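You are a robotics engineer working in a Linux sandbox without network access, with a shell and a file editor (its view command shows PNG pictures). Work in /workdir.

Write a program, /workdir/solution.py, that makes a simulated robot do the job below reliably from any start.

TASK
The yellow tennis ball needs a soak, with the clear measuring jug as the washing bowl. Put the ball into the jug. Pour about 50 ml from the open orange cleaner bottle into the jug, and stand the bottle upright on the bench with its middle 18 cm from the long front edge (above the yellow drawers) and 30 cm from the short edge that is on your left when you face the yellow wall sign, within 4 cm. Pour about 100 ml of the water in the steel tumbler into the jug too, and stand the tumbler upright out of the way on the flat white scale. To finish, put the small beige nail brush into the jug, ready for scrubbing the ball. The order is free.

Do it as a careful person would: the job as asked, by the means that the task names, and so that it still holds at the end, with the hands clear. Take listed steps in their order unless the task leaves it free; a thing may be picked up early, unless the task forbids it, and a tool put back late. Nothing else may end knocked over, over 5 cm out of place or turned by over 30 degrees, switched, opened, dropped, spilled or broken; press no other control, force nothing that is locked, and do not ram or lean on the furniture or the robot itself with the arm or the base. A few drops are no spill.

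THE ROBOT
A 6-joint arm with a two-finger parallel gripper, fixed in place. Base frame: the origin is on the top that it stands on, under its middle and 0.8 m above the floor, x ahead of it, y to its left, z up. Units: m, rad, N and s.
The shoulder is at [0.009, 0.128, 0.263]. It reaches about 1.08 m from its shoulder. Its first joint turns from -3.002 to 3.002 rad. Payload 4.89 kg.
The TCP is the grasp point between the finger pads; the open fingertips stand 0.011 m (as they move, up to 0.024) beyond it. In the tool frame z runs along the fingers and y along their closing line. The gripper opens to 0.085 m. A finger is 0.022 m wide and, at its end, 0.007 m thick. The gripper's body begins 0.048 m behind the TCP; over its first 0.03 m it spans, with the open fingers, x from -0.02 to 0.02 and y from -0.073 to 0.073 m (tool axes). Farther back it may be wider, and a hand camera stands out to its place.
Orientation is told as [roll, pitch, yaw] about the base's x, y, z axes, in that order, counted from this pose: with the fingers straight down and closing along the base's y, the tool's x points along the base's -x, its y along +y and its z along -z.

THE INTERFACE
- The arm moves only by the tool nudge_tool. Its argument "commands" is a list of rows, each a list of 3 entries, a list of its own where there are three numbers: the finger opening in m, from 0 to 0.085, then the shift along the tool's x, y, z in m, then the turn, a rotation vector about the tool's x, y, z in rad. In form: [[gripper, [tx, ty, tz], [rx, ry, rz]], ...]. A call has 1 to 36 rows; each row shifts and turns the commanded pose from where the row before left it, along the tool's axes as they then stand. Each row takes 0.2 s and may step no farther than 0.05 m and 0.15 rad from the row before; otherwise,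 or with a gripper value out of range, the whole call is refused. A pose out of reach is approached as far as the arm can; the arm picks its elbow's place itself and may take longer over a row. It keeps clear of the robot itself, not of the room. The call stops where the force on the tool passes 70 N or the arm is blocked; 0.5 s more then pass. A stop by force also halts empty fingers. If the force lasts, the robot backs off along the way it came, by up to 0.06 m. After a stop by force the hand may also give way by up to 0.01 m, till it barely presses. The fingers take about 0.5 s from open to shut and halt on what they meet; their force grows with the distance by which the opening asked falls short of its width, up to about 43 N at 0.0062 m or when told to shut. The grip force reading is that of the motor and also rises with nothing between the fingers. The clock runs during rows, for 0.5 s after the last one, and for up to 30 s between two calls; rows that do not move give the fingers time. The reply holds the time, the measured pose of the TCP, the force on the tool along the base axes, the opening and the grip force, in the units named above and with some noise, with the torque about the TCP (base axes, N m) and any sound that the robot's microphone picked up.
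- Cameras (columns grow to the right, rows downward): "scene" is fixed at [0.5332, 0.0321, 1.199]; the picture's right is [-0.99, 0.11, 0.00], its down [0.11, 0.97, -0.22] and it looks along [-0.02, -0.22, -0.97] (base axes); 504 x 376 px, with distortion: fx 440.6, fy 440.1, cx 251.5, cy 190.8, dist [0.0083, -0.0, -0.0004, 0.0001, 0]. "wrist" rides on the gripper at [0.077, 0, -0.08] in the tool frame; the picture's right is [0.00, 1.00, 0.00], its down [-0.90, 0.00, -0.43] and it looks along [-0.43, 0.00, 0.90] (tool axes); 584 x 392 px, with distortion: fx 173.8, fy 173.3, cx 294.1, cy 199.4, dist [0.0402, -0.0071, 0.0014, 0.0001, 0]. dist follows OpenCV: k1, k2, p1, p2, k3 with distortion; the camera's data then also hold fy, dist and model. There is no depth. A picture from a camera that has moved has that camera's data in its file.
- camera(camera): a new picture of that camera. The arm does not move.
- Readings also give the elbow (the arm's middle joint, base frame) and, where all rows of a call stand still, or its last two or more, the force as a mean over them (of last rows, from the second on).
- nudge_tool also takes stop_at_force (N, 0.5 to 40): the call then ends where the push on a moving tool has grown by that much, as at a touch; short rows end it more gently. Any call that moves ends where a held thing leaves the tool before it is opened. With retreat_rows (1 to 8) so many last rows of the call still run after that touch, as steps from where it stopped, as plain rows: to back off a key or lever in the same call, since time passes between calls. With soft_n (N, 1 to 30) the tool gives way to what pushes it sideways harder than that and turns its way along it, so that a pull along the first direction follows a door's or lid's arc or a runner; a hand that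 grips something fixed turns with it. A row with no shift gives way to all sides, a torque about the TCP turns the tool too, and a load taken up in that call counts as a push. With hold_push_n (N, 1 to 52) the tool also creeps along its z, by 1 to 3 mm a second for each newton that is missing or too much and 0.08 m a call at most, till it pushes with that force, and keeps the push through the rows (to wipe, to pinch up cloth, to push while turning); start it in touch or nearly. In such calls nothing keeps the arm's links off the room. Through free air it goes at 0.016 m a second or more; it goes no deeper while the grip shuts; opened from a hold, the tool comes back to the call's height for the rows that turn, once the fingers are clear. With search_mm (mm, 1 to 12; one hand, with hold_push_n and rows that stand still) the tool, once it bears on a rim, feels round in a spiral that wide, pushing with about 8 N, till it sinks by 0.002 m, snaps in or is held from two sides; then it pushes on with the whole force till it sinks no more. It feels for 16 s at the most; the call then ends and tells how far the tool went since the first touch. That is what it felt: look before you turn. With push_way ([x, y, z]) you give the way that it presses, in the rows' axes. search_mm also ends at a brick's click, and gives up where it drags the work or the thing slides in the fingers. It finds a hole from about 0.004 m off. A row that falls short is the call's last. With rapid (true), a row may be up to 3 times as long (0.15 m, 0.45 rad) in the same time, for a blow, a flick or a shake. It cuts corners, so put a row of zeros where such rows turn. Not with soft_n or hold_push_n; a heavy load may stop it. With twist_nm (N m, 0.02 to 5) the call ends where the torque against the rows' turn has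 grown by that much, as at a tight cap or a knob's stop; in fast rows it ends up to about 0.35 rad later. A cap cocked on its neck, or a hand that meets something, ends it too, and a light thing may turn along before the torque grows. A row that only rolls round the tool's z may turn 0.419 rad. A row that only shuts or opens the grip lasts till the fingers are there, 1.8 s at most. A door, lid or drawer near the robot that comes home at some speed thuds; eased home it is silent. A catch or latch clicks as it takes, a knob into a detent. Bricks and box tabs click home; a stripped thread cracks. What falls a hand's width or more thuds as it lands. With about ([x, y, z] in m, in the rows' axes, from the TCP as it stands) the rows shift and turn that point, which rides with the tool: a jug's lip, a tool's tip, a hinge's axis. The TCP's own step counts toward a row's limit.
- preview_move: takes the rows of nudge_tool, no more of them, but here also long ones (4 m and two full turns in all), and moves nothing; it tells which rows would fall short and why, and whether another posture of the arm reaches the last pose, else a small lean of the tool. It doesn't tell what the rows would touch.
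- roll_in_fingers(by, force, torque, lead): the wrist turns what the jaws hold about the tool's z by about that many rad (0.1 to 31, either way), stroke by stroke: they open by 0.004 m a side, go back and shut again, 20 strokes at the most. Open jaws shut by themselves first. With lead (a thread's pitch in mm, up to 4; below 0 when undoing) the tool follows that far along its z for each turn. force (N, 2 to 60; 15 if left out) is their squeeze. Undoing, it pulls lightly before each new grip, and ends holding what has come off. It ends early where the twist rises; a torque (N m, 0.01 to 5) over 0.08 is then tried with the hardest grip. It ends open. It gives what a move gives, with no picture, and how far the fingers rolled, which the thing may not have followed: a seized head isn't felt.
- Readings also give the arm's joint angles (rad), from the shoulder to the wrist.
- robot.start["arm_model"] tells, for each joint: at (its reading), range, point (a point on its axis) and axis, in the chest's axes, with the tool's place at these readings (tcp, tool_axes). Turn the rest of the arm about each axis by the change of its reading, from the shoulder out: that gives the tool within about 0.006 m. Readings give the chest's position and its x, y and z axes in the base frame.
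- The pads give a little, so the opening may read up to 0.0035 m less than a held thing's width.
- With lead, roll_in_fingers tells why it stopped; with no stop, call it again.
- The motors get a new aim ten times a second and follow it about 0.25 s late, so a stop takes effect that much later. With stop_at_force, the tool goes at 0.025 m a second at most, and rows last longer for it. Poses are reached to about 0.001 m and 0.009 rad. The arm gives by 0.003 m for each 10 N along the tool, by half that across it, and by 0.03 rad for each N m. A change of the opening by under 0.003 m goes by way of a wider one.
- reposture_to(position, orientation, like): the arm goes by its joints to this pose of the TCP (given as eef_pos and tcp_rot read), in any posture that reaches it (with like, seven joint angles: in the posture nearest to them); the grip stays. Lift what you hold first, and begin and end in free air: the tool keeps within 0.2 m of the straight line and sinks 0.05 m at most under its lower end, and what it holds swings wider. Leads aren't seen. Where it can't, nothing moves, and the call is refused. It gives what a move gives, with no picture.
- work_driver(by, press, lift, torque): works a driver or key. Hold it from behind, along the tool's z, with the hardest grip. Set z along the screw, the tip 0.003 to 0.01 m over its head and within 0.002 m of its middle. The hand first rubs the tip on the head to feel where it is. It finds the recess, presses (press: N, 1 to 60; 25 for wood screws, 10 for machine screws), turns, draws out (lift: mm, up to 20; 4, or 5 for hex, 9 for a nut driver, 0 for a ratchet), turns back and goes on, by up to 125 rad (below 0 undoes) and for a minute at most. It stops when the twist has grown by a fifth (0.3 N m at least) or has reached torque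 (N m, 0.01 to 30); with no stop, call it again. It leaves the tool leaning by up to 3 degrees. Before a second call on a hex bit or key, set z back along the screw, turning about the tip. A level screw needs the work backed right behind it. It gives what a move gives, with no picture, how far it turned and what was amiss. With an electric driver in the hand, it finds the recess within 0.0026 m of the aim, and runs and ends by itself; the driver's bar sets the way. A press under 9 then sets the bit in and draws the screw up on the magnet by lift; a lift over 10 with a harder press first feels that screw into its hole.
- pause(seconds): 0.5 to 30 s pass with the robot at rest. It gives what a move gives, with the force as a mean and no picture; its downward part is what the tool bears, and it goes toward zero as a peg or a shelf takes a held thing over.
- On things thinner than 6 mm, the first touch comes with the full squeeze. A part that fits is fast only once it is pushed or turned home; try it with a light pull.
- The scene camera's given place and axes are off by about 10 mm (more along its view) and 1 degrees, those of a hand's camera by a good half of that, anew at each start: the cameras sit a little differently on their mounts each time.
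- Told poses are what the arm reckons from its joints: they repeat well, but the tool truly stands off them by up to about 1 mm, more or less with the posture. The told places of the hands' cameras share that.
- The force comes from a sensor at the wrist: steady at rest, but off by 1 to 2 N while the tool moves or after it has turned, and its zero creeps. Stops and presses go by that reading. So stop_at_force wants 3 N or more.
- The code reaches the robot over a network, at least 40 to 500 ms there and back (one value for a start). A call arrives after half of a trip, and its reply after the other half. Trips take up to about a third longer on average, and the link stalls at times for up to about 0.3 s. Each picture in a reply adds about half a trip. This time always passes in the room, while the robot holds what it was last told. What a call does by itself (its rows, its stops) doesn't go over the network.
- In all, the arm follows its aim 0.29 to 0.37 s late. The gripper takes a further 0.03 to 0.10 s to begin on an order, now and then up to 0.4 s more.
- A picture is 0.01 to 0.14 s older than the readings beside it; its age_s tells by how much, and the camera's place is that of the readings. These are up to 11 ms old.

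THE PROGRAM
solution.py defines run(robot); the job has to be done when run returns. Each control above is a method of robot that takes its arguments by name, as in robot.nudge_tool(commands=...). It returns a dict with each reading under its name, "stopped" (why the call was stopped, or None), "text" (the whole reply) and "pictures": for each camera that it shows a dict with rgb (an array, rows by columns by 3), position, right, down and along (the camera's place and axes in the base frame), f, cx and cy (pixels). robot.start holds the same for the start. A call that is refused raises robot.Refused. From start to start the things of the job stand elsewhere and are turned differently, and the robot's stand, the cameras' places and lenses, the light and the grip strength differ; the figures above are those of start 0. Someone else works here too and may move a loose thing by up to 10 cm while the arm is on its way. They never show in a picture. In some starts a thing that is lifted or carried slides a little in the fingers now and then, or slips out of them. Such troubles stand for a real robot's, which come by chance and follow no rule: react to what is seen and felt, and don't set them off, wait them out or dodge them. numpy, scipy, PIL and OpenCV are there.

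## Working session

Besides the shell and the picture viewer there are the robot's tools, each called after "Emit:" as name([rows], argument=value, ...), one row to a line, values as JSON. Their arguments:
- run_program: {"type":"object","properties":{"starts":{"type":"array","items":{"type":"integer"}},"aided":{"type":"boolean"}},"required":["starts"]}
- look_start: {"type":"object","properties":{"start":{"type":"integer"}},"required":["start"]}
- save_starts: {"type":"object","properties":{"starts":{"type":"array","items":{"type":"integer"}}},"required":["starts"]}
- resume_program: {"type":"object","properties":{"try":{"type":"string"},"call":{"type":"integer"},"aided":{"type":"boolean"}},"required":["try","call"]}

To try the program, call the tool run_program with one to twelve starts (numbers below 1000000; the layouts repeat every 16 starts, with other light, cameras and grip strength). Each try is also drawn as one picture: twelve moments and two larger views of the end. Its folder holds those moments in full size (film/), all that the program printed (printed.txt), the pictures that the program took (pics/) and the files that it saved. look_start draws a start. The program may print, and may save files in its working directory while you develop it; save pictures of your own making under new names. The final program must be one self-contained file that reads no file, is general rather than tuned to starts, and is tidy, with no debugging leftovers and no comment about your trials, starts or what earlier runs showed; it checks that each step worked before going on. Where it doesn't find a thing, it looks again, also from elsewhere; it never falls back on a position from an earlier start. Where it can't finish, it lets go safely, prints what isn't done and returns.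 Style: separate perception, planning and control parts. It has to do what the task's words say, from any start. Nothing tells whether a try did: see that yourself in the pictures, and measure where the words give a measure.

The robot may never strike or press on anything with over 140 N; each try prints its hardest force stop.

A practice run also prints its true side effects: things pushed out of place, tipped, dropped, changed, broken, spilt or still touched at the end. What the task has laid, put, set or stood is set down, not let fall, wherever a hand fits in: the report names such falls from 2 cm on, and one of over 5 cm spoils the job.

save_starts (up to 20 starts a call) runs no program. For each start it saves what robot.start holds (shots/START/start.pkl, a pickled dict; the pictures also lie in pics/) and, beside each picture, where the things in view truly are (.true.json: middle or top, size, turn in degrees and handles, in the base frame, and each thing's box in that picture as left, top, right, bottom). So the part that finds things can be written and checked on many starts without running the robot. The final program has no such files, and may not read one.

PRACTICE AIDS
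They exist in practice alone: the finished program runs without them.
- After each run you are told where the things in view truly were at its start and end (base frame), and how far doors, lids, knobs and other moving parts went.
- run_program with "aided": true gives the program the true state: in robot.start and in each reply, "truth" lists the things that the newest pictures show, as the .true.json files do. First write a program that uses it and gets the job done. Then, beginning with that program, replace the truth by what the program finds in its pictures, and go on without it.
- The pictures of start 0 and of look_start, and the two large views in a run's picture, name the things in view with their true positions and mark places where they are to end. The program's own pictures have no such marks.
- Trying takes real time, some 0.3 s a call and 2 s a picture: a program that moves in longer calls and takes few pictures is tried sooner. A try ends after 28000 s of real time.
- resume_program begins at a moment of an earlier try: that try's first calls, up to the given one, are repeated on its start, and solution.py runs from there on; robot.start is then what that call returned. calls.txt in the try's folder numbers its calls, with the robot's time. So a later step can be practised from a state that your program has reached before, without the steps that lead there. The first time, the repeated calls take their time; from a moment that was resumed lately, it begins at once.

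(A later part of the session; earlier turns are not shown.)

```bash
cd /workdir; wc -l src/*.py solution.py; cat build.sh; cat src/g_plan.py
```

```text
   135 src/a_geom.py
   141 src/b_view.py
   185 src/c_bench.py
   315 src/d_things.py
   238 src/e_held.py
   480 src/g_plan.py
   162 src/h_ctrl.py
   157 src/j_scout.py
   313 src/k_job.py
  2126 solution.py
  4252 total
#!/bin/sh
cd /workdir; cat src/[a-y]_*.py "$@" > solution.py; python3 -c "import ast;ast.parse(open('solution.py').read())"


# ======================================================================================
# Planning
# ======================================================================================

MAP_STEP = 0.005
ROOMY = 0.04  # more clearance than this makes no pose better
LINK_RADIUS, TRUNK_RADIUS = 0.06, 0.11
FOREARM_RADIUS, FOREARM_GUARD = 0.04, 0.069  # the arm keeps its gripper outside the guard
ROBOT_PLATE = np.array([[x, y, z] for x in (-0.25, 0.13) for y in (-0.24, 0.14) for z in (0, 0.11)])
MAST, MAST_GUARD = np.array([-0.115, -0.175]), 0.11  # the mast that stands on the robot's plate
CAMERA_BODY = np.array([[x, y, z] for x in (0.03, 0.102) for y in (-0.023, 0.023)
                        for z in (-0.108, -0.075)])
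APPROACH = (0.2, 0.14, 0.09, 0.045)  # the hand looks at a thing from these distances
LIFT = 0.17
EASY_LEAN = 35 * DEG  # up to this lean the hand can take any heading


@dataclass(frozen=True)
class Posture:
    joints: np.ndarray
    links: np.ndarray  # points on the middle line of the forearm and the wrist
    forearm: np.ndarray  # those of them that a sharply bent hand can meet, set closely
    trunk: np.ndarray  # points on the middle line of the column and the upper arm


class Kinematics:
    """Closed-form postures of the arm, with the elbow up."""

    def __init__(self, start):
        model = start["arm_model"]
        points = np.array(model["point"]) + start["chest position"]
        axes = np.array(model["axis"])
        self.pivot = points[0]
        self.upper_arm = np.linalg.norm(np.cross(points[3] - points[1], axes[1]))
        self.forearm = np.linalg.norm(np.cross(points[4] - points[3], axes[1]))
        self.side_offset = (points[5] - points[0]) @ axes[1]
        self.wrist_link = abs((points[6] - points[5]) @ axes[5])
        self.hand_length = (np.add(model["tcp"], start["chest position"]) - points[5]) @ axes[6]
        self.ranges = np.array(model["range"])[[0, 1, 3, 4, 5, 6]] + [0.08, -0.08]
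        self.ranges[2] = 0.4, 2.68  # keeps the elbow from stretching and from folding

    def solve(self, pose):
        """The posture for a hand pose, or None if it is out of reach."""
        axes = pose.axes
        along = axes[:, 2]
        wrist = pose.position - self.hand_length * along - self.pivot
        radius = math.hypot(wrist[0], wrist[1])
        if radius < self.side_offset + 0.05:
            return None
        base = bearing(wrist) - math.asin(self.side_offset / radius)
        out, side = level(base), level(base + math.pi / 2)
        bend = math.acos(side @ along)
        back = side * math.cos(bend) - along
        pitch = math.atan2(back @ out, back[2])
        link = out * math.cos(pitch) - UP * math.sin(pitch)
        knuckle = wrist - self.wrist_link * link
        r, z = knuckle @ out, knuckle[2]
        cosine = (r * r + z * z - self.upper_arm ** 2 - self.forearm ** 2) / (
            2 * self.upper_arm * self.forearm)
        if abs(cosine) > 1 or r < 0.08:
            return None
        elbow = math.acos(cosine)
        shoulder = math.atan2(r, z) - math.atan2(self.forearm * math.sin(elbow),
                                                 self.upper_arm + self.forearm * cosine)
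        roll = math.atan2(axes[:, 0] @ np.cross(link, along), -axes[:, 0] @ link)
        joints = np.array([base, shoulder, elbow, shoulder + elbow - pitch, bend, roll])
        if (joints < self.ranges[:, 0]).any() or (joints > self.ranges[:, 1]).any():
            return None
        chain = [self.upper_arm * (out * math.sin(shoulder) + UP * math.cos(shoulder)),
                 out * r + UP * z, knuckle, wrist, wrist + 0.09 * along]
        upper_arm = np.linspace(0, chain[0], 11) + self.side_offset * side
        links = np.linspace(chain[:-1], chain[1:], 7).reshape(-1, 3)
        moving = np.vstack([upper_arm, np.linspace(upper_arm[-1], chain[0], 5), links])
        if np.linalg.norm((self.pivot + moving)[:, :2] - MAST, axis=1).min() < MAST_GUARD:
            return None
        forearm = np.linspace(chain[:2], chain[1:3], 20).reshape(-1, 3)
        trunk = np.vstack([np.linspace(-self.pivot[2] * UP, 0.05 * UP, 8), upper_arm])
        return Posture(joints, *(self.pivot + points for points in (links, forearm, trunk)))

    def unwound(self, pose):
        """The same pose with the heading that the last joint reaches without passing its stop."""
        wrist = pose.position - self.hand_length * pose.axes[:, 2] - self.pivot
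        radius = max(math.hypot(wrist[0], wrist[1]), self.side_offset)
        base = bearing(wrist) - math.asin(self.side_offset / radius)
        return replace(pose, heading=base + (pose.heading - base) % math.tau)


def surface_points(hulls, spacing=0.012):
    """A thinned-out cloud of the corners of convex bodies and of the lines between them."""
    points = []
    for hull in hulls:
        count = min(int(np.linalg.norm(np.ptp(hull, axis=0)) / spacing) + 2, 12)
        few = hull[::1 + len(hull) // 40]
        points += [hull, np.linspace(few[:, None], few[None, :], count).reshape(-1, 3)]
    points = np.vstack(points)
    return points[np.unique(np.round(points / spacing), axis=0, return_index=True)[1]]


class Solid:
    """A convex body that tells a lower bound of the distance to it."""

    def __init__(self, corners):
        self.faces = np.unique(spatial.ConvexHull(corners).equations.round(4), axis=0)
        self.centre = corners.mean(0)
        self.radius = np.linalg.norm(corners - self.centre, axis=1).max()

    def distances(self, points):
        ways = np.linalg.norm(points - self.centre, axis=1) - self.radius
        near = ways < 0.1
        ways[near] = (points[near] @ self.faces[:, :3].T + self.faces[:, 3]).max(1)
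        return ways


def solids_of(thing):
    hulls = thing.hulls()
    if thing.kind is JUG:
        hulls.append(thing.to_base(np.vstack([JUG_HANDLE + [0.004, y, 0] for y in (-0.012, 0.012)]
                                             + [[[-0.072, 0, JUG_HEIGHT]]])))
    return [Solid(hull) for hull in hulls]


class Room:
    """All that the arm has to keep clear of: walls, clutter and the things of the job."""

    def __init__(self, bench, heights, things):
        self.bench = bench
        self.solids = {}
        self.plate = Solid(ROBOT_PLATE)
        cells = bench.cells(MAP_STEP).reshape(-1, 3) + 0.016 * UP
        known = self.plate.distances(cells) < 0.015
        for thing in things:
            self.note(thing)
            margin = 0.025 if thing.kind in GRIPS else 0.012
            known |= self.solids[thing.kind][0].distances(cells) < margin
        heights = np.where(known.reshape(heights.shape), 0, heights)
        heights = ndimage.grey_closing(ndimage.grey_opening(heights, 3), 6)
        levels = np.arange(0, TALLEST_CLUTTER + 0.06, MAP_STEP)
        free = levels >= 1.1 * heights[..., None]
        self.field = MAP_STEP * np.where(free, ndimage.distance_transform_edt(free) - 0.5,
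                                         0.5 - ndimage.distance_transform_edt(~free))

    def note(self, thing):
        self.solids[thing.kind] = solids_of(thing)

    def forget(self, kind):
        self.solids.pop(kind, None)

    def distances(self, points, ignore=()):
        """How far these points are from the nearest obstacle, the bench top aside."""
        along, across = self.bench.from_left(points), self.bench.from_front(points)
        index = np.array([along, across, points[:, 2]]) / MAP_STEP
        inside = np.clip(index, 0, np.array(self.field.shape)[:, None] - 1)
        mapped = ndimage.map_coordinates(self.field, inside, order=1)
        beyond = np.linalg.norm(index - inside, axis=0) * MAP_STEP
        ways = [np.where(beyond > 0, np.hypot(mapped, beyond), mapped),
                along, BENCH_DEPTH - 0.02 - across, self.plate.distances(points)]
        ways += [solid.distances(points) for kind, solids in self.solids.items()
                 if kind not in ignore for solid in solids]
        return np.min(ways, axis=0)


@dataclass(frozen=True)
class Grip:
    """How a kind of thing is taken."""
    height: float  # of the grasp point
    leans: tuple  # in degrees, the best first
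    opening: float  # on the way in and out
    squeeze: float  # the opening that is asked while it is held
    widths: tuple  # the opening that is read while it is held
    shorts: tuple = (0.0,)  # how far the grasp point may stay short of the thing's axis
    cants: tuple = (0,)  # in degrees


GRIPS = {
    BOTTLE: Grip(0.148, (58,), FULL_OPENING, 0.0, (0.052, 0.067), (0.003,)),
    TUMBLER: Grip(0.077, (35,), FULL_OPENING, 0.0, (0.056, 0.074)),
    BALL: Grip(0.035, (0, 15, 30, 45), FULL_OPENING, 0.05, (0.0505, 0.067)),
    BRUSH: Grip(0.032, (0, 15, 30, 45), 0.056, 0.0, (0.028, 0.044), (0.0, 0.02, -0.02),
                (0, 12, -12, 24, -24)),
}


def line(start, goal, pivot=np.zeros(3)):
    """Poses that take a point of the tool along a straight line while the hand turns evenly."""
    ends = [np.append(pose.to_base(pivot), pose.angles) for pose in (start, goal)]
    count = int((np.abs(ends[1] - ends[0]) / [0.02, 0.02, 0.02, 0.1, 0.05, 0.05]).max()) + 2
    return [Pose.putting(pivot, row[:3], *row[3:]) for row in np.linspace(*ends, count)]


def swing(start, goal, pivot):
    """Poses that swing round the arm's first joint from one pose to another."""
    ends = [np.array([bearing(p.position - pivot), distance(p.position, pivot), p.position[2],
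                      *p.angles]) for p in (start, goal)]
    count = int((np.abs(ends[1] - ends[0]) / [0.04, 0.025, 0.025, 0.12, 0.1, 0.1]).max()) + 2
    return [Pose(at_height(pivot + radius * level(angle), z), *angles)
            for angle, radius, z, *angles in np.linspace(*ends, count)]


class Planner:
    """Chooses hand poses and routes that are in reach and keep clear of the room."""

    HEADINGS = np.arange(0, 360, 10) * DEG

    def __init__(self, kinematics, room):
        self.kinematics, self.room = kinematics, room
        self.gripper = surface_points(hand_hulls(FULL_OPENING))
        self.shunned = []  # poses that the hand did not get to

    @staticmethod
    def body(opening, load=None):
        """Points of the hand and of what it holds, in the tool frame."""
        return surface_points(hand_hulls(opening) + [CAMERA_BODY] + (load.hulls() if load else []))

    def meets_forearm(self, forearm, body):
        return (spatial.distance.cdist(forearm, self.gripper).min() < FOREARM_GUARD
                or spatial.distance.cdist(forearm, body).min() < FOREARM_RADIUS)

    def clearance(self, poses, body, ignore=(), enough=-1.0):
        """The least clearance over some poses; -1 where one is out of reach or under enough.

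        A nearly stretched elbow counts as little clearance.
        """
        least = 1.0
        for pose in poses:
            posture = self.kinematics.solve(pose)
            if posture is None:
                return -1.0
            points = pose.to_base(body)
            off_trunk = spatial.distance.cdist(points, posture.trunk).min() - TRUNK_RADIUS
            if off_trunk < 0 or self.meets_forearm(pose.to_tool(posture.forearm), body):
                return -1.0
            least = min(least, self.room.distances(points, ignore).min(), off_trunk + 0.015,
                        self.room.distances(posture.links).min() - LINK_RADIUS,
                        posture.links[:, 2].min() - LINK_RADIUS, 0.15 * posture.joints[2] - 0.045)
            if least < enough:
                return -1.0
        return least

    def best(self, options, body, ignore, what):
        """The best of some (poses, cost) options: the roomiest, with its cost taken off."""
        rooms, worths = [-0.008, 0.015, ROOMY], [-0.054, 0.015, ROOMY]
        winner, top = None, -1.0
        options = [(poses, cost + 0.1 * self.setbacks(poses)) for poses, cost in options]
        for poses, cost in sorted(options, key=lambda option: option[1]):
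            if ROOMY - cost <= top:
                break
            room = self.clearance(poses, body, ignore, np.interp(top + cost, worths, rooms))
            if room > -1 and np.interp(room, rooms, worths) - cost > top:
                winner, top = poses, np.interp(room, rooms, worths) - cost
        if winner is None:
            raise NoRoom(f"there is no room to {what}")
        return winner

    def setbacks(self, poses):
        """How often the hand has failed to get to a pose like one of these."""
        return sum(any(distance(pose.position, other.position) < 0.06
                       and np.abs(wrap(pose.angles - other.angles)).max() < 14 * DEG
                       for pose in poses) for other in self.shunned)

    def effort(self, pose, now):
        """A small cost for turning the hand far and for ending near the last joint's stop."""
        pose = self.kinematics.unwound(pose)
        from_stop = abs(wrap(pose.heading - bearing(pose.position - self.kinematics.pivot) + 0.2))
        return 0.002 * abs(pose.heading - now.heading) + 0.01 * max(0.5 - from_stop, 0)

    def route(self, start, goal, body):
        """Paths that lead up, across and down, at the lowest height that is roomy."""
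        if self.clearance([start], body) == -1:
            better = self.escape(start, body)
            return [line(start, better)] + self.route(better, goal, body)
        goal = self.kinematics.unwound(goal)
        at_ends = min(self.clearance([pose], body) for pose in (start, goal))
        found, top = None, min(0.005, at_ends - 0.005)
        for z in np.arange(min(start.position[2], goal.position[2]), 0.6, 0.03):
            first, last = start.raised_to(z), goal.raised_to(z)
            up, down = line(start, first), line(last, goal)
            if self.clearance(up + down, body) < min(0.01, at_ends - 0.003):
                break
            for across in self.crossings(first, last):
                room = self.clearance(across, body, enough=top)
                if room > max(top, -1) and self.unbroken(across):
                    found, top = [up, across, down], room
                    if top >= ROOMY:
                        return found
        if found is None:
            self.shunned.append(goal)
            raise NoWay("there is no free way for the hand")
        return found

    def escape(self, start, body):
        """A pose well in reach that is near to one at the edge of it."""
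        outward = level(bearing(start.position - self.kinematics.pivot))
        options = [([replace(start.shifted(way * outward + rise * UP), lean=start.lean + lean,
                             heading=start.heading + spin)],
                    0.3 * (abs(way) + rise) + 0.05 * (abs(lean) + abs(spin)))
                   for way, rise, lean, spin in product((0, -0.03, 0.03, -0.08, 0.08), (0, 0.04),
                                                        (0, -0.15, 0.15), (0, -0.2, 0.2))]
        return self.best(options, body, (), "move on")[0]

    def crossings(self, first, last):
        """A plain swing, and swings by way of a distance and a lean that let the hand turn."""
        pivot = self.kinematics.pivot
        z = max(first.position[2], last.position[2])
        inner = [replace(pose, position=at_height(
            pivot + 0.5 * level(bearing(pose.position - pivot)), z)) for pose in (first, last)]
        turned = [Pose(pose.position, *other.angles) for pose, other in zip(inner, inner[::-1])]
        eased = [[replace(pose, lean=min(pose.lean, EASY_LEAN)) for pose in poses]
                 for poses in ((first, last), inner)]
        for stops in ([], turned[:1], turned[1:], inner, *eased):
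            poses = [first, *stops, last]
            yield [first] + [pose for a, b in zip(poses, poses[1:])
                             for pose in swing(a, b, pivot)[1:]]

    def unbroken(self, path):
        rolls = [self.kinematics.solve(pose).joints[-1] for pose in path]
        return np.abs(np.diff(rolls)).max() < 1

    def look(self, spot, targets, view, now, load):
        """The pose that puts the camera at a spot and shows it most of the target points."""
        leans = np.array([12, 25, 38] if load else [0, 12, 25, 38]) * DEG
        options = []
        for heading, lean in product(self.HEADINGS[::2], leans):
            pose = Pose.putting(CAMERA_IN_TOOL, spot, heading, lean)
            seen = view.sees(view.from_tool(pose.to_tool(targets)))
            options.append(([pose], 0.05 * (1 - seen.mean()) + self.effort(pose, now)))
        return self.best(options, self.body(FULL_OPENING, load), (), "look from there")[0]

    @staticmethod
    def ways_in(pose, cost):
        """Options that lead to a pose: the pose, the points of its approach, and a lift."""
        for slope, share in product({min(pose.lean, EASY_LEAN), pose.lean / 3}, (1.0, 0.7)):
            poses = [pose.backed_off(share * way, slope) for way in (0,) + APPROACH + (0.02,)]
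            poses += [pose.shifted(rise * UP) for rise in (0.05, 0.1, LIFT)]
            yield poses, cost + 0.015 * (min(pose.lean, EASY_LEAN) - slope) + 0.02 * (1 - share)

    def grasp(self, thing, now):
        """A grasp, and the shifts from it to the points of its approach, the farthest first."""
        grip = GRIPS[thing.kind]
        headings = (thing.yaw, thing.yaw + math.pi) if thing.kind.turns else self.HEADINGS
        options = []
        for heading, lean, cant, short in product(headings, grip.leans, grip.cants, grip.shorts):
            height = grip.height + 2e-4 * abs(cant)
            pose = self.kinematics.unwound(Pose(thing.foot + height * UP - short * level(heading),
                                                heading, lean * DEG, cant * DEG))
            options += self.ways_in(pose, self.effort(pose, now) + 0.3 * abs(short)
                                    + 2e-4 * abs(lean - grip.leans[0]) + 7e-4 * abs(cant))
        grasp, *approach = self.best(options, self.body(grip.opening), [thing.kind],
                                     f"take the {thing.kind.name}")
        return grasp, [pose.position - grasp.position for pose in approach[:len(APPROACH)]]

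    def set_down(self, load, goal, now, support):
        """The pose that stands a load at or near a goal, and the shift that clears the hand."""
        options = []
        for heading, shift in product(self.HEADINGS, [np.zeros(3), *ring(0.018, 0, 6)]):
            pose = self.kinematics.unwound(load.standing(goal + shift, heading))
            options += self.ways_in(pose, self.effort(pose, now) + 1.5 * np.linalg.norm(shift))
        pose, clear, *_ = self.best(options, self.body(FULL_OPENING, load), [support],
                                    f"stand the {load.kind.name}")
        return pose, clear.position - pose.position

    def release(self, load, jug, now):
        """The pose that holds a load as deep in the jug as the hand's knuckles let it."""
        middle = np.vstack(load.hulls()).mean(0) * [1, 0, 0]
        place = at_height(jug.foot, JUG_HEIGHT - 0.012)
        options = []
        for heading in self.HEADINGS:
            pose = self.kinematics.unwound(Pose.putting(middle, place, heading, 0.0))
            options.append(([pose, pose.shifted(0.12 * UP)], self.effort(pose, now)))
        return self.best(options, self.body(FULL_OPENING), [JUG], "reach into the jug")[0]


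def bottle_keeps(tilt):
    return np.interp(tilt / DEG, (90, 98, 104), (462, 262, 132))


def tumbler_keeps(tilt):
    return water_under(TUMBLER_HEIGHT - tumbler_bore(TUMBLER_HEIGHT) * math.tan(tilt), tilt) + 6


@dataclass(frozen=True, eq=False)
class Dose:
    """What is poured from a vessel, and how. Tilts are in degrees here."""
    liquid: str
    amount: float
    tolerance: float
    vessel: Kind
    lip: np.ndarray
    in_hand: object  # (View, Load) -> (the load as it is seen, how much is in it)
    keeps: object  # a tilt in rad -> how much stays in the vessel
    usual_fill: float
    reserve: float  # the first go stays this much short, since there is no taking back
    tilts: tuple  # the range in which it pours
    way_down: tuple  # the tilts at which the hand stops to look
    way_back: tuple
    waits: tuple  # in s, between the pictures while the liquid runs out


CLEANER = Dose("cleaner", 50, 5, BOTTLE, np.array([BOTTLE_MOUTH, 0, BOTTLE_LIP]), bottle_in_hand,
               bottle_keeps, 386, 12, (90, 102), (50, 56, 62, 76, 82, 84, 86),
               (84, 82.5, 81), (1.5, 2, 3, 4, 6, 8))
WATER = Dose("water", 100, 9, TUMBLER, np.array([TUMBLER_RIM, 0, TUMBLER_HEIGHT]), tumbler_in_hand,
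             tumbler_keeps, 155, 0, (45, 80), (10, 24, 34), (36, 30, 24), (1.5, 1.5, 2))


class Account:
    """Keeps count of what has run out of a vessel, and tells how far to tilt it for the rest."""

    GOES = 6

    def __init__(self, dose):
        self.dose = dose
        self.full = self.left = dose.usual_fill
        self.goes = 0
        self.surplus = 0.0  # how much more stays in the vessel than its tilt lets expect

    @property
    def poured(self):
        return self.full - self.left

    def before_go(self, amounts):
        """Enters the amounts that some pictures show, if there are any."""
        if not self.goes:
            self.full = self.left = np.median(amounts + 2 * [self.dose.usual_fill])
        elif amounts:
            self.left = np.median(amounts)

    def next_tilt(self):
        dose = self.dose
        if self.goes == self.GOES:
            raise Failure(f"too little {dose.liquid} runs out")
        aim = self.full - dose.amount + (-self.surplus if self.goes else dose.reserve)
        self.goes += 1
        tilts = np.linspace(*dose.tilts, 200) * DEG
        return tilts[np.argmin([abs(dose.keeps(tilt) - aim) for tilt in tilts])]

    def after_go(self, tilt, amounts):
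        """Enters what should be left after a tilt, and what the pictures show of it."""
        expected = self.dose.keeps(tilt)
        self.left = np.median(amounts + [min(self.left, expected + self.surplus)])
        if amounts:
            self.surplus = self.left - expected


class Pour:
    """The hand poses that tilt a held vessel about its lip, just above the jug."""

    GAP = 0.02

    def __init__(self, dose, jug, heading):
        self.dose, self.jug, self.heading = dose, jug, heading
        self.own_points = surface_points(dose.vessel.hulls + [dose.lip[None]])
        self.hand_points = surface_points(hand_hulls(0.065))

    def pose(self, load, tilt):
        spot = at_height(self.jug.foot - 0.012 * level(self.heading), 0)
        pose = Pose.putting(load.to_tool(self.dose.lip), spot, self.heading,
                            load.upright_lean - tilt)
        points = pose.to_base(np.vstack([load.to_tool(self.own_points), self.hand_points]))
        beyond_rim = np.linalg.norm((points - self.jug.foot)[:, :2], axis=1) - JUG_RIM - 0.04
        needed = JUG_HEIGHT + self.GAP - np.clip(beyond_rim, 0, 0.02) - points[:, 2]
        return pose.shifted(needed.max() * UP)

    def path(self, load, now, tilt):
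        first = load.upright_lean - now.lean
        tilts = np.linspace(first, tilt, int(abs(tilt - first) / (2 * DEG)) + 2)
        return [now] + [self.pose(load, between) for between in tilts[1:]]

    @classmethod
    def plan(cls, planner, dose, load, jug, now):
        """Chooses the side to pour from, with room to spare for a vessel that sags in the grip."""
        pour = cls(dose, jug, 0.0)
        options = []
        for pour.heading in planner.HEADINGS:
            poses = [pour.pose(load, tilt) for tilt in np.linspace(0, dose.tilts[1] + 4, 7) * DEG]
            options.append((poses, planner.effort(poses[0], now)))
        poses = planner.best(options, planner.body(0.065, load), [JUG], "pour")
        pour.heading = planner.kinematics.unwound(poses[0]).heading
        return pour
```

```bash
cd /workdir; cat src/k_job.py
```

```text
# ======================================================================================
# The job: its steps
# ======================================================================================

BOTTLE_FROM_LEFT, BOTTLE_FROM_FRONT = 0.30, 0.18
NEAR_GOAL = 0.027
TRIES, NEW_GRIPS = 8, 3


class Job:
    """Each step can begin again after a mishap, and returns once its result has been checked."""

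    def __init__(self, robot):
        self.hand = Hand(robot, Kinematics(robot.start))
        self.scout = Scout(self.hand)
        self.accounts = {dose: Account(dose) for dose in (CLEANER, WATER)}
        self.first_grip = None  # how the load lay in the fingers when it was taken
        self.new_grips = Counter()

    @property
    def planner(self):
        return self.scout.planner

    # ---- taking and letting go ---------------------------------------------------------

    def take(self, kind):
        hand, grip = self.hand, GRIPS[kind]
        if hand.holds(kind):
            return
        self.put_back()
        grasp, approach = self.planner.grasp(self.scout.where(kind), hand.pose)
        hand.opening = grip.opening
        hand.travel(grasp.shifted(approach[0]), self.planner)
        try:
            self.close_in(kind, grasp, approach)
        except Mishap:
            hand.set_opening(grip.opening)
            hand.move(grasp.shifted(approach[0]), GENTLE)
            raise
        hand.load = Load.taken(self.scout.things[kind], hand.pose)
        self.track(standing=True)
        self.first_grip = hand.load
        self.scout.room.forget(kind)
        hand.move(hand.pose.shifted(0.02 * UP), CREEP)
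        hand.move(hand.pose.shifted((LIFT - 0.02) * UP), GENTLE)

    def close_in(self, kind, grasp, approach):
        """Goes in step by step, aiming anew by a picture at each, and shuts the fingers."""
        hand, grip, first = self.hand, GRIPS[kind], self.scout.things[kind]
        for shift in approach[1:] + [np.zeros(3)]:
            self.scout.watch(kind)
            thing = self.scout.things[kind]
            aim = replace(grasp, position=thing.to_base(first.to_own(grasp.position)),
                          heading=grasp.heading + thing.yaw - first.yaw)
            if hand.move(aim.shifted(shift), GENTLE, touch=7 if shift[2] < 0.05 else None):
                if np.linalg.norm(hand.position - aim.position) > 0.007:
                    self.scout.in_doubt.add(kind)
                    raise Mishap(f"the hand touched something on its way to the {kind.name}")
                hand.move(hand.pose.shifted(0.1 * approach[-1]), CREEP)
        hand.set_opening(grip.squeeze)
        if not grip.widths[0] < hand.width < grip.widths[1]:
            self.scout.in_doubt.add(kind)
            raise Mishap(f"the fingers missed the {kind.name}")

    def track(self, view=None, standing=False):
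        """Sees how a held vessel lies in the fingers. Gives how much is in it, if that shows."""
        hand = self.hand
        for dose in (CLEANER, WATER):
            if hand.holds(dose.vessel) and not hand.barely_holds():
                load, amount = dose.in_hand(view or hand.look(), hand.load, standing)
                hand.load = load or hand.load.out_of_sight()
                return amount
        return None

    def ask_new_grip(self, reason):
        """Has the load taken anew, unless that has been done often enough."""
        kind = self.hand.load.kind
        if self.new_grips[kind] < NEW_GRIPS or self.hand.barely_holds():
            self.new_grips[kind] += 1
            raise Sagged(reason)

    def check_grip(self):
        load, first = self.hand.load, self.first_grip
        if (load.slack or np.linalg.norm(load.grasp_point - first.grasp_point) > 0.012
                or abs(load.upright_lean - first.upright_lean) > 12 * DEG):
            self.ask_new_grip(f"the {load.kind.name} has slid in the fingers")

    def set_down(self, goal, support=None):
        """Lowers the held thing until it is felt to stand, and lets go of it."""
        hand, kind = self.hand, self.hand.load.kind
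        pose, clear = self.planner.set_down(hand.load, goal, hand.pose, support)
        place = pose.to_base(hand.load.foot)
        hand.travel(pose.shifted(LIFT * UP), self.planner)
        for height in (0.09, 0.05, 0.04):
            self.track()
            pose = hand.load.standing(place, pose.heading)
            hand.move(pose.shifted((height + hand.load.slack) * UP), GENTLE)
        if self.feel_down(pose) > 0.04 + hand.load.slack:
            self.scout.in_doubt.update([support] if support else [])
            raise Blocked(f"the {kind.name} was not felt to stand", pose)
        hand.load = None
        hand.set_opening(GRIPS[kind].opening)
        self.scout.note(Thing(kind, place, pose.heading))
        hand.move(hand.pose.shifted(clear), GENTLE)

    def feel_down(self, pose):
        """How far above a pose the load comes to bear twice in a row; endless if it does not."""
        last = math.inf
        for _ in range(6):
            if not self.hand.move(pose.shifted(-0.03 * UP), FEEL, touch=3.5):
                break
            above = self.hand.position[2] - pose.position[2]
            if abs(above - last) < 0.004:
                return above
            last = above
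        return math.inf

    def put_back(self):
        """Frees the hand by standing what it holds where that was taken from."""
        if self.hand.load:
            self.set_down(self.scout.things[self.hand.load.kind].foot, None)

    # ---- pouring -----------------------------------------------------------------------

    def tilt(self, pour, tilt, pace=GENTLE):
        self.hand.follow(pour.path(self.hand.load, self.hand.pose, tilt), pace)

    def stop_at(self, pour, tilt):
        """The view at a tilt, and a list of the amount that it shows, if it shows one."""
        self.tilt(pour, tilt * DEG)
        view = self.hand.look()
        amount = self.track(view)
        return view, [] if amount is None else [amount]

    def lead_in(self, pour):
        """Tilts to just short of pouring, with an eye on grip and jug. Gives the amounts seen."""
        scout, dose = self.scout, pour.dose
        amounts, sightings = [], 0
        for tilt in dose.way_down:
            view, amount = self.stop_at(pour, tilt)
            amounts += amount
            self.check_grip()
            sightings += scout.watch(JUG, view)
            pour.jug = scout.things[JUG]
        if not sightings and not scout.false_alarms[JUG]:
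            scout.in_doubt.add(JUG)
            raise Mishap("the jug is out of sight")
        if not amounts:
            self.ask_new_grip(f"the {dose.liquid} does not show in the {dose.vessel.name}")
        return amounts

    def let_run(self, pour, tilt):
        """Keeps the vessel at a tilt, even if it sags in the grip, while the liquid runs out."""
        hand = self.hand
        self.tilt(pour, tilt - 8 * DEG)
        self.track()
        self.check_grip()
        for _ in range(4):
            self.tilt(pour, tilt, CREEP)
            for seconds in pour.dose.waits:
                hand.wait(seconds)
                self.track()
                if hand.load.tilt(hand.axes) < tilt - 0.4 * DEG:
                    break
            else:
                return

    def measure_out(self, pour):
        """Pours, gauges what is left, and tops up until the dose is out."""
        hand, dose, account = self.hand, pour.dose, self.accounts[pour.dose]
        account.before_go(self.lead_in(pour))
        while account.poured < dose.amount - dose.tolerance:
            self.let_run(pour, account.next_tilt())
            steepest = hand.axes
            self.tilt(pour, dose.way_back[0] * DEG)
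            hand.wait(3)  # for the last trickle to end
            amounts = [amount for tilt in dose.way_back for amount in self.stop_at(pour, tilt)[1]]
            account.after_go(hand.load.tilt(steepest), amounts)

    # ---- the steps ---------------------------------------------------------------------

    def pour(self, dose):
        hand = self.hand
        self.scout.where(JUG)
        self.take(dose.vessel)
        self.track()
        self.check_grip()
        pour = Pour.plan(self.planner, dose, hand.load, self.scout.where(JUG), hand.pose)
        hand.travel(pour.pose(hand.load, 0).shifted(0.04 * UP), self.planner)
        self.track()
        self.check_grip()
        hand.move(pour.pose(hand.load, 0), GENTLE)
        try:
            self.measure_out(pour)
        finally:
            if hand.load:
                self.tilt(pour, 0)
        poured = self.accounts[dose].poured
        print(f"Poured about {poured:.0f} ml of {dose.liquid}.")
        if poured > dose.amount + 3 * dose.tolerance:
            raise Failure(f"too much {dose.liquid} ran out")

    def goal_of(self, kind):
        """Where a vessel is to stand, and the thing that it stands on."""
        if kind is BOTTLE:
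            return self.scout.bench.point(BOTTLE_FROM_LEFT, BOTTLE_FROM_FRONT), None
        return self.scout.where(SCALE).to_base(SCALE_PAN), SCALE

    def at_goal(self, kind):
        return (not self.hand.holds(kind)
                and distance(self.scout.where(kind).foot, self.goal_of(kind)[0]) < NEAR_GOAL)

    def stand(self, kind):
        scout, support = self.scout, self.goal_of(kind)[1]
        if not self.at_goal(kind):
            self.take(kind)
            if support:
                scout.visit(support, 0.35)
            self.set_down(*self.goal_of(kind))
        view = scout.visit(kind, 0.45).view
        if support:
            scout.watch(support, view)
        if not self.at_goal(kind):
            raise Mishap(f"the {kind.name} stands off its place")

    def see_cleaner(self):
        if not self.scout.shows_in_jug(cleaner_likeness, 0.005):
            raise Failure("no cleaner shows in the jug")

    def put_in_jug(self, kind):
        hand, scout = self.hand, self.scout
        if kind in scout.in_doubt and scout.shows_in_jug(kind.likeness, 0.06):
            return
        self.take(kind)
        pose = self.planner.release(hand.load, scout.where(JUG), hand.pose)
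        hand.travel(pose.shifted(0.12 * UP), self.planner)
        for height in (0.06, 0.0):
            before = scout.things[JUG].foot
            scout.watch(JUG)
            pose = pose.shifted(scout.things[JUG].foot - before)
            if hand.move(pose.shifted(height * UP), GENTLE, touch=4):
                break
        if hand.position[2] > pose.position[2] + 0.015:
            hand.move(pose.shifted(0.12 * UP), GENTLE)
            scout.in_doubt.add(JUG)
            raise Sagged(f"the {kind.name} did not go into the jug's mouth")
        hand.load = None
        hand.set_opening(0.072 if kind is BALL else 0.048, 3)
        scout.lose(kind, pose.position)
        hand.move(pose.shifted(0.12 * UP), GENTLE)
        if not scout.shows_in_jug(kind.likeness, 0.06):
            raise Mishap(f"the {kind.name} does not show in the jug")

    # ---- the whole ---------------------------------------------------------------------

    def recover(self, mishap):
        """Gets the hand into free air again."""
        hand = self.hand
        if isinstance(mishap, Slipped):
            hand.set_opening(GRIPS[mishap.kind].opening)
            self.scout.lose(mishap.kind, hand.position)
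        if isinstance(mishap, Blocked) and self.planner:
            self.planner.shunned.append(mishap.goal)
        if isinstance(mishap, (Slipped, Blocked, Sagged)):
            hand.move(hand.pose.raised_to(0.3), GENTLE)
            hand.wait(2)
        if isinstance(mishap, Sagged):
            self.put_back()

    def persist(self, step, *arguments):
        """Does a step, anew after each mishap. Gives the reason if it stays undone."""
        self.scout.false_alarms.clear()
        mishap = None
        for _ in range(TRIES):
            try:
                if mishap:
                    self.recover(mishap)
                step(*arguments)
                return None
            except Mishap as new_mishap:
                mishap = new_mishap
                print(f"Trying again, since {mishap}.")
            except Failure as failure:
                return failure
        return mishap

    def run(self):
        failure = self.persist(self.scout.survey)
        if failure:
            print(f"Nothing is done, since {failure}.")
            return
        steps = (("pour the cleaner", self.pour, CLEANER),
                 ("stand the bottle", self.stand, BOTTLE),
                 ("see the cleaner in the jug", self.see_cleaner),
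                 ("pour the water", self.pour, WATER),
                 ("stand the tumbler", self.stand, TUMBLER),
                 ("put the ball in", self.put_in_jug, BALL),
                 ("put the brush in", self.put_in_jug, BRUSH),
                 ("stand the bottle", self.stand, BOTTLE),
                 ("stand the tumbler", self.stand, TUMBLER),
                 ("free the hand", self.put_back))
        outcomes = {name: self.persist(*step) for name, *step in steps}
        for name, failure in outcomes.items():
            if failure:
                print(f"Not done: {name}, since {failure}.")
        if not any(outcomes.values()):
            print("The job is done.")


def run(robot):
    Job(robot).run()
```

```bash
cd /workdir; cat src/a_geom.py src/h_ctrl.py src/j_scout.py
```

```text
"""Soak a tennis ball: dose cleaner and water into a jug, then put the ball and a brush in.

The file has five parts: geometry, perception (pictures to places), planning (places to hand
poses), control (hand poses to robot calls) and the job itself. Units are m, rad and ml.
"""
import math
from collections import Counter
from contextlib import suppress
from dataclasses import dataclass, replace
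from itertools import product

import cv2
import numpy as np
from scipy import ndimage, optimize, spatial
from scipy.spatial.transform import Rotation

# ======================================================================================
# Geometry
# ======================================================================================

DEG = math.pi / 180
UP = np.array([0.0, 0.0, 1.0])
FULL_OPENING = 0.085
CAMERA_IN_TOOL = np.array([0.077, 0.0, -0.08])
CAMERA_PITCH = 25 * DEG  # at this lean of the hand its camera looks straight down


class Failure(Exception):
    """A step cannot be done, or its check shows that it did not work."""


class NoRoom(Failure):
    """No pose or way is in reach and clear."""


class Mishap(Failure):
    """Something went otherwise than planned, and the step is worth another try."""


class NoWay(NoRoom, Mishap):
    """No way leads to a chosen pose, but another pose may do."""


def level(heading):
    """The level unit vector with this heading."""
    return np.array([math.cos(heading), math.sin(heading), 0.0])


def at_height(point, z):
    return np.array([point[0], point[1], z], float)


def bearing(vector):
    return math.atan2(vector[1], vector[0])


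def wrap(angle):
    return (angle + math.pi) % math.tau - math.pi


def distance(a, b):
    """The distance of two points as seen from above."""
    return math.hypot(a[0] - b[0], a[1] - b[1])


def turn(rotation_vector):
    return Rotation.from_rotvec(rotation_vector).as_matrix()


def turn_between(first, second):
    """The rotation vector from one set of axes to another, in the first one's terms."""
    return Rotation.from_matrix(first.T @ second).as_rotvec()


def ring(radius, z, count=24, other_radius=None):
    """Points on a level circle or ellipse around the z axis."""
    angle = np.arange(count) * math.tau / count
    across = radius if other_radius is None else other_radius
    return np.stack([radius * np.cos(angle), across * np.sin(angle), np.full(count, z)], -1)


def hand_axes(heading, lean, cant=0.0):
    ahead, right = level(heading), level(heading - math.pi / 2)
    up = UP * math.cos(cant) + right * math.sin(cant)
    return np.column_stack([ahead * math.cos(lean) + up * math.sin(lean),
                            right * math.cos(cant) - UP * math.sin(cant),
                            ahead * math.sin(lean) - up * math.cos(lean)])


@dataclass(frozen=True)
class Pose:
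    """A hand pose.

    The fingers lean from straight down toward the heading, and the camera rides on that side.
    The cant tips the closing line out of the level.
    """
    position: np.ndarray
    heading: float
    lean: float
    cant: float = 0.0

    @classmethod
    def putting(cls, tool_point, place, *angles):
        """The pose that brings a point which rides with the tool to a place."""
        return cls(place - hand_axes(*angles) @ tool_point, *angles)

    @classmethod
    def from_axes(cls, position, axes):
        heading = bearing(axes[:, 1]) + math.pi / 2
        x, _, z = level(heading) @ axes
        return cls(position, heading, math.atan2(z, x), -math.asin(axes[2, 1]))

    @property
    def angles(self):
        return np.array([self.heading, self.lean, self.cant])

    @property
    def axes(self):
        return hand_axes(self.heading, self.lean, self.cant)

    def to_base(self, tool_points):
        return self.position + tool_points @ self.axes.T

    def to_tool(self, points):
        return (points - self.position) @ self.axes

    def shifted(self, shift):
        return replace(self, position=self.position + shift)

    def backed_off(self, way, slope):
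        """Moved up and back along a line that leans by the slope from the vertical."""
        return self.shifted(-way * hand_axes(self.heading, slope, self.cant)[:, 2])

    def raised_to(self, z):
        return replace(self, position=at_height(self.position, max(z, self.position[2])))


# ======================================================================================
# Control
# ======================================================================================

ROW_TIME = 0.2
MAX_ROWS = 36


class Slipped(Mishap):
    """What the hand held has left it."""

    def __init__(self, kind):
        super().__init__(f"the {kind.name} slipped out of the fingers")
        self.kind = kind


class Sagged(Mishap):
    """The load lies badly in the fingers, and has to be taken anew."""


class Blocked(Mishap):
    """The hand did not get where it was sent."""

    def __init__(self, reason, goal):
        super().__init__(reason)
        self.goal = goal


@dataclass(frozen=True)
class Pace:
    speed: float
    turn_speed: float


FREE, CARRY, GENTLE = Pace(0.2, 0.6), Pace(0.12, 0.4), Pace(0.06, 0.2)
CREEP, FEEL = Pace(0.012, 0.1), Pace(0.008, 0.1)


class Hand:
    """Moves the arm along paths, works the fingers and takes pictures."""

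    def __init__(self, robot, kinematics):
        self.robot, self.kinematics = robot, kinematics
        self.opening = FULL_OPENING
        self.load = None
        self._take(robot.start)
        self.pose = self._measured_pose()
        self.camera = Camera(robot.start["pictures"]["wrist"], self.position, self.axes)

    def _take(self, reply):
        self.reading = reply
        self.position = np.array(reply["eef_pos"], float)
        self.axes = Rotation.from_euler("xyz", reply["tcp_rot"]).as_matrix() * [-1, 1, -1]
        self.width = reply["gripper_width"]

    def _measured_pose(self):
        return self.kinematics.unwound(Pose.from_axes(self.position, self.axes))

    def _send(self, poses, **options):
        """One call through these poses; tells why it was stopped, if it was."""
        rows, position, axes = [], self.position, self.axes
        for pose in poses:
            rows.append([float(self.opening), ((pose.position - position) @ axes).tolist(),
                         turn_between(axes, pose.axes).tolist()])
            position, axes = pose.position, pose.axes
        try:
            self._take(self.robot.nudge_tool(commands=rows, **options))
        except self.robot.Refused as refusal:
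            raise Blocked(f"a move was refused: {refusal}", poses[-1]) from refusal
        stopped = self.reading["stopped"]
        short = (np.linalg.norm(self.position - position) > 0.008
                 or np.linalg.norm(turn_between(self.axes, axes)) > 0.05)
        self.pose = self._measured_pose() if stopped or short else poses[-1]
        self._check_load(stopped)
        return stopped or ("the arm fell short" if short else None)

    def _check_load(self, stopped):
        """Tells by the fingers' opening whether the load is still where they took it."""
        if not self.load:
            return
        if "left the tool" in (stopped or ""):
            self._take(self.robot.pause(seconds=1))
        kind, grip = self.load.kind, GRIPS[self.load.kind]
        if self.width < min(grip.widths[0], grip.squeeze + 0.005):
            self.load = None
            raise Slipped(kind)
        if self.barely_holds() and not self.load.slack:
            self.load = self.load.out_of_sight()
            raise Sagged(f"the {kind.name} hangs by its end")

    def barely_holds(self):
        return self.width < GRIPS[self.load.kind].widths[0]

    @staticmethod
    def _timed(path, pace):
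        """Lists of one pose for each row, call by call, that ease in and out along a path."""
        table = np.array([np.append(pose.position, pose.angles) for pose in path])
        steps = np.diff(table, axis=0)
        times = np.append(0, np.cumsum(1e-6 + np.maximum(
            np.linalg.norm(steps[:, :3], axis=1) / pace.speed,
            np.linalg.norm(steps[:, 3:], axis=1) / pace.turn_speed)))
        calls = math.ceil(times[-1] / ROW_TIME / (MAX_ROWS - 4))
        count = math.ceil(times[-1] / ROW_TIME / calls) + 2
        speeds = np.minimum(np.minimum(np.arange(count), np.arange(count)[::-1]) + 1, 3)
        shares = np.append(np.cumsum(speeds) / speeds.sum(), 1.0)
        for call in range(calls):
            moments = (call + shares) * times[-1] / calls
            rows = np.column_stack([np.interp(moments, times, column) for column in table.T])
            yield [Pose(row[:3], *row[3:]) for row in rows]

    def follow(self, path, pace, touch=None):
        """Goes along a path. With a touch force it may end early, and tells whether it did."""
        if (np.allclose(path[0].position, path[-1].position, atol=1e-4)
                and np.allclose(path[0].angles, path[-1].angles, atol=1e-4)):
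            return False
        options = {"stop_at_force": touch} if touch else {}
        for poses in self._timed(path, pace):
            stopped = self._send(poses, **options)
            if stopped and touch and "as was asked" in stopped:
                return True
            if stopped:
                self._retrace(path)
                raise Blocked(stopped, path[-1])
        return False

    def _retrace(self, path):
        """Goes back to the start of a path that the hand has got stuck on."""
        reached = np.argmin([np.linalg.norm(pose.position - self.position) + 0.1 * np.linalg.norm(
            turn_between(pose.axes, self.axes)) for pose in path])
        here = replace(self.pose, heading=path[reached].heading
                       + wrap(self.pose.heading - path[reached].heading))
        for poses in self._timed([here] + path[:max(reached, 1)][::-1], GENTLE):
            if self._send(poses):
                break

    def move(self, goal, pace, touch=None, pivot=np.zeros(3)):
        goal = replace(goal, heading=self.pose.heading + wrap(goal.heading - self.pose.heading))
        return self.follow(line(self.pose, goal, pivot), pace, touch)

    def travel(self, goal, planner):
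        for path in planner.route(self.pose, goal, planner.body(self.width, self.load)):
            self.follow(path, CARRY if self.load else FREE)

    def holds(self, kind):
        return self.load is not None and self.load.kind is kind

    def set_opening(self, opening, steps=1):
        """Shuts or opens the fingers; in several steps it goes more softly."""
        for self.opening in np.linspace(self.width, opening, steps + 1)[1:].clip(0, FULL_OPENING):
            self._send([self.pose] * (4 if steps == 1 else 1))

    def wait(self, seconds):
        self._take(self.robot.pause(seconds=seconds))
        self._check_load(self.reading["stopped"])

    def look(self):
        view = View(self.robot.camera(camera="wrist")["pictures"]["wrist"], self.camera, self.width)
        if self.load:
            view.clear &= view.uncovered(self.load.hulls(), 10)
        return view


# ======================================================================================
# The job: looking around
# ======================================================================================

KINDS = (BOTTLE, JUG, TUMBLER, SCALE, BALL, BRUSH)
LEAST_MATCH = 0.25
SAME_PLACE = 0.008
# Camera spots: along the bench from the arm, inward from the front edge, and high.
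SURVEY_SPOTS = ((0.25, 0.48, 0.5), (0.52, 0.5, 0.55), (0.78, 0.42, 0.48), (0.85, 0.17, 0.45),
                (0.75, -0.1, 0.48), (0.55, 0.18, 0.55), (0.5, -0.14, 0.5), (0.25, -0.1, 0.5),
                (0.27, 0.18, 0.47))


class Scout:
    """Takes the hand's camera round, and keeps track of where everything is."""

    def __init__(self, hand):
        self.hand, self.kinematics = hand, hand.kinematics
        self.bench = self.room = self.planner = None
        self.things = {}  # where each thing was last known to be
        self.in_doubt = set(KINDS)
        self.false_alarms = Counter()  # how often each was doubted, and found where it had been

    def survey(self):
        """Finds the bench, the camera's mount, the things and the clutter."""
        views, front, offset = self._first_look()
        left = np.cross(front, UP)
        self.bench = Bench(offset * front + (BENCH_LENGTH - 0.1) * left, front)
        self._map(np.full(self.bench.cells(MAP_STEP).shape[:2], TALLEST_CLUTTER / 1.1))
        for shift in (np.zeros(3), 0.07 * left + 0.04 * UP, 0.07 * front - 0.05 * left):
            views += self._tour(shift)
            try:
                rough = find_bench(views, front, offset)
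                calibrate_mount(self.hand.camera, views, rough)
                self.bench = find_bench(views, rough.front, rough.corner @ rough.front)
                break
            except Failure as failure:
                print(f"Looking again, since {failure}.")
        else:
            raise Failure("the bench could not be measured")
        colours = [Colours(view, self.bench) for view in views]
        for kind in KINDS:
            self._search(kind, colours)
        self._map(clutter_heights(colours, self.bench, MAP_STEP))

    def _first_look(self):
        """Views from high above the start, turning until the front edge is in sight."""
        hand = self.hand
        views = [hand.look()]
        wrist = -self.kinematics.hand_length * UP
        place, heading = at_height(hand.pose.to_base(wrist), 0.68), hand.pose.heading
        for spin in (0, 0.8, 1.6, 2.4):
            hand.move(Pose.putting(wrist, place, heading + spin, CAMERA_PITCH), FREE, pivot=wrist)
            views.append(hand.look())
            with suppress(Failure):
                return views, *find_front_edge(views)
        raise Failure("the bench's front edge is not in sight")

    def _map(self, heights):
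        self.room = Room(self.bench, heights, self.things.values())
        self.planner = Planner(self.kinematics, self.room)

    def _tour(self, shift):
        """Views of the whole bench."""
        bench, pivot = self.bench, self.kinematics.pivot
        spots = [bench.point(bench.from_left(pivot) - along, inward) + z * UP + shift
                 for along, inward, z in SURVEY_SPOTS]
        cells = bench.cells(0.05).reshape(-1, 3)
        reach = np.linalg.norm((cells - pivot)[:, :2], axis=1)
        return list(self._views(spots, cells[(reach > 0.15) & (reach < 1.25)]))

    def _views(self, spots, targets):
        """Views of the target points from those of the camera spots that are in reach."""
        hand = self.hand
        view = hand.look()
        for spot in spots:
            with suppress(NoRoom, Blocked):
                hand.travel(self.planner.look(spot, targets, view, hand.pose, hand.load),
                            self.planner)
                yield hand.look()

    def _search(self, kind, colours):
        if not colours:
            return
        thing = find_thing(kind, colours, self.bench.cells(0.01))
        scale = self.things.get(SCALE)
        if kind in GRIPS and scale and (np.abs(scale.to_own(thing.foot)[:2]) < 0.08).all():
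            thing = Finder(kind, colours).refine(
                replace(thing, foot=at_height(thing.foot, SCALE_SIZE[2])))
        if (thing.match or 0) > LEAST_MATCH:
            self.note(thing)

    def note(self, thing):
        self.things[thing.kind] = thing
        self.in_doubt.discard(thing.kind)
        self.room.note(thing)

    def lose(self, kind, place):
        """Notes that a thing has left the hand somewhere above a place."""
        self.things[kind] = Thing(kind, at_height(place, 0))
        self.in_doubt.add(kind)

    def where(self, kind):
        """A thing where it stands. One in doubt is looked for nearby, then all over the bench."""
        if kind not in self.in_doubt:
            return self.things[kind]
        last = self.things.get(kind)
        for attempt in range(0 if last else 1, 3):
            if attempt == 0:
                targets = np.vstack([ring(0.15, z, 8) for z in (0, 0.1)])
                views = self._views(last.foot + ring(0.15, 0.47, 5), last.foot + targets)
            else:
                views = self._tour(0.06 * level(attempt * math.pi))
            self._search(kind, [Colours(view, self.bench) for view in views])
            if kind not in self.in_doubt:
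                if last and distance(last.foot, self.things[kind].foot) < SAME_PLACE:
                    self.false_alarms[kind] += 1
                return self.things[kind]
        raise Failure(f"the {kind.name} is not to be seen")

    def watch(self, kind, view=None):
        """Follows a thing by a new picture, and tells whether enough of it is in sight for that.

        It is a mishap if it is not where it was.
        """
        thing = self.things[kind]
        finder = Finder(kind, [Colours(view or self.hand.look(), self.bench)],
                        filled_jug_likeness if kind is JUG else None)
        seen = finder.refine(thing)
        if seen.match is None:
            return False
        rival = finder.search(thing.foot + grid((-0.12, -0.12), (0.12, 0.12), 0.01), 1)
        leeway = 1 + self.false_alarms[kind]
        if (seen.match < max(kind.faintest, 0.6 * (rival.match or 0)) / leeway
                or distance(seen.foot, thing.foot) > SAME_PLACE * leeway):
            self.in_doubt.add(kind)
            raise Mishap(f"the {kind.name} does not show where it was")
        self.note(replace(seen, foot=(thing.foot + seen.foot) / 2,
                          yaw=thing.yaw + (seen.yaw - thing.yaw) / 3))
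        return True

    def visit(self, kind, height):
        """Looks at a thing from above, or from beside that where a load would hide it."""
        foot, hand = self.where(kind).foot, self.hand
        spots = sorted(foot + ring(0.18 if hand.load else 0.06, height + 0.05, 6),
                       key=lambda spot: distance(spot, hand.position))
        spots = spots if hand.load else [foot + height * UP] + spots
        for view in self._views(spots, foot + ring(0.1, 0.05, 12)):
            if self.watch(kind, view):
                return Colours(view, self.bench)
        raise NoRoom(f"there is no room to look at the {kind.name}")

    def shows_in_jug(self, likeness, z):
        colours = self.visit(JUG, 0.4)
        return area_in_jug(self.things[JUG], colours, likeness, z) > 6e-4
```

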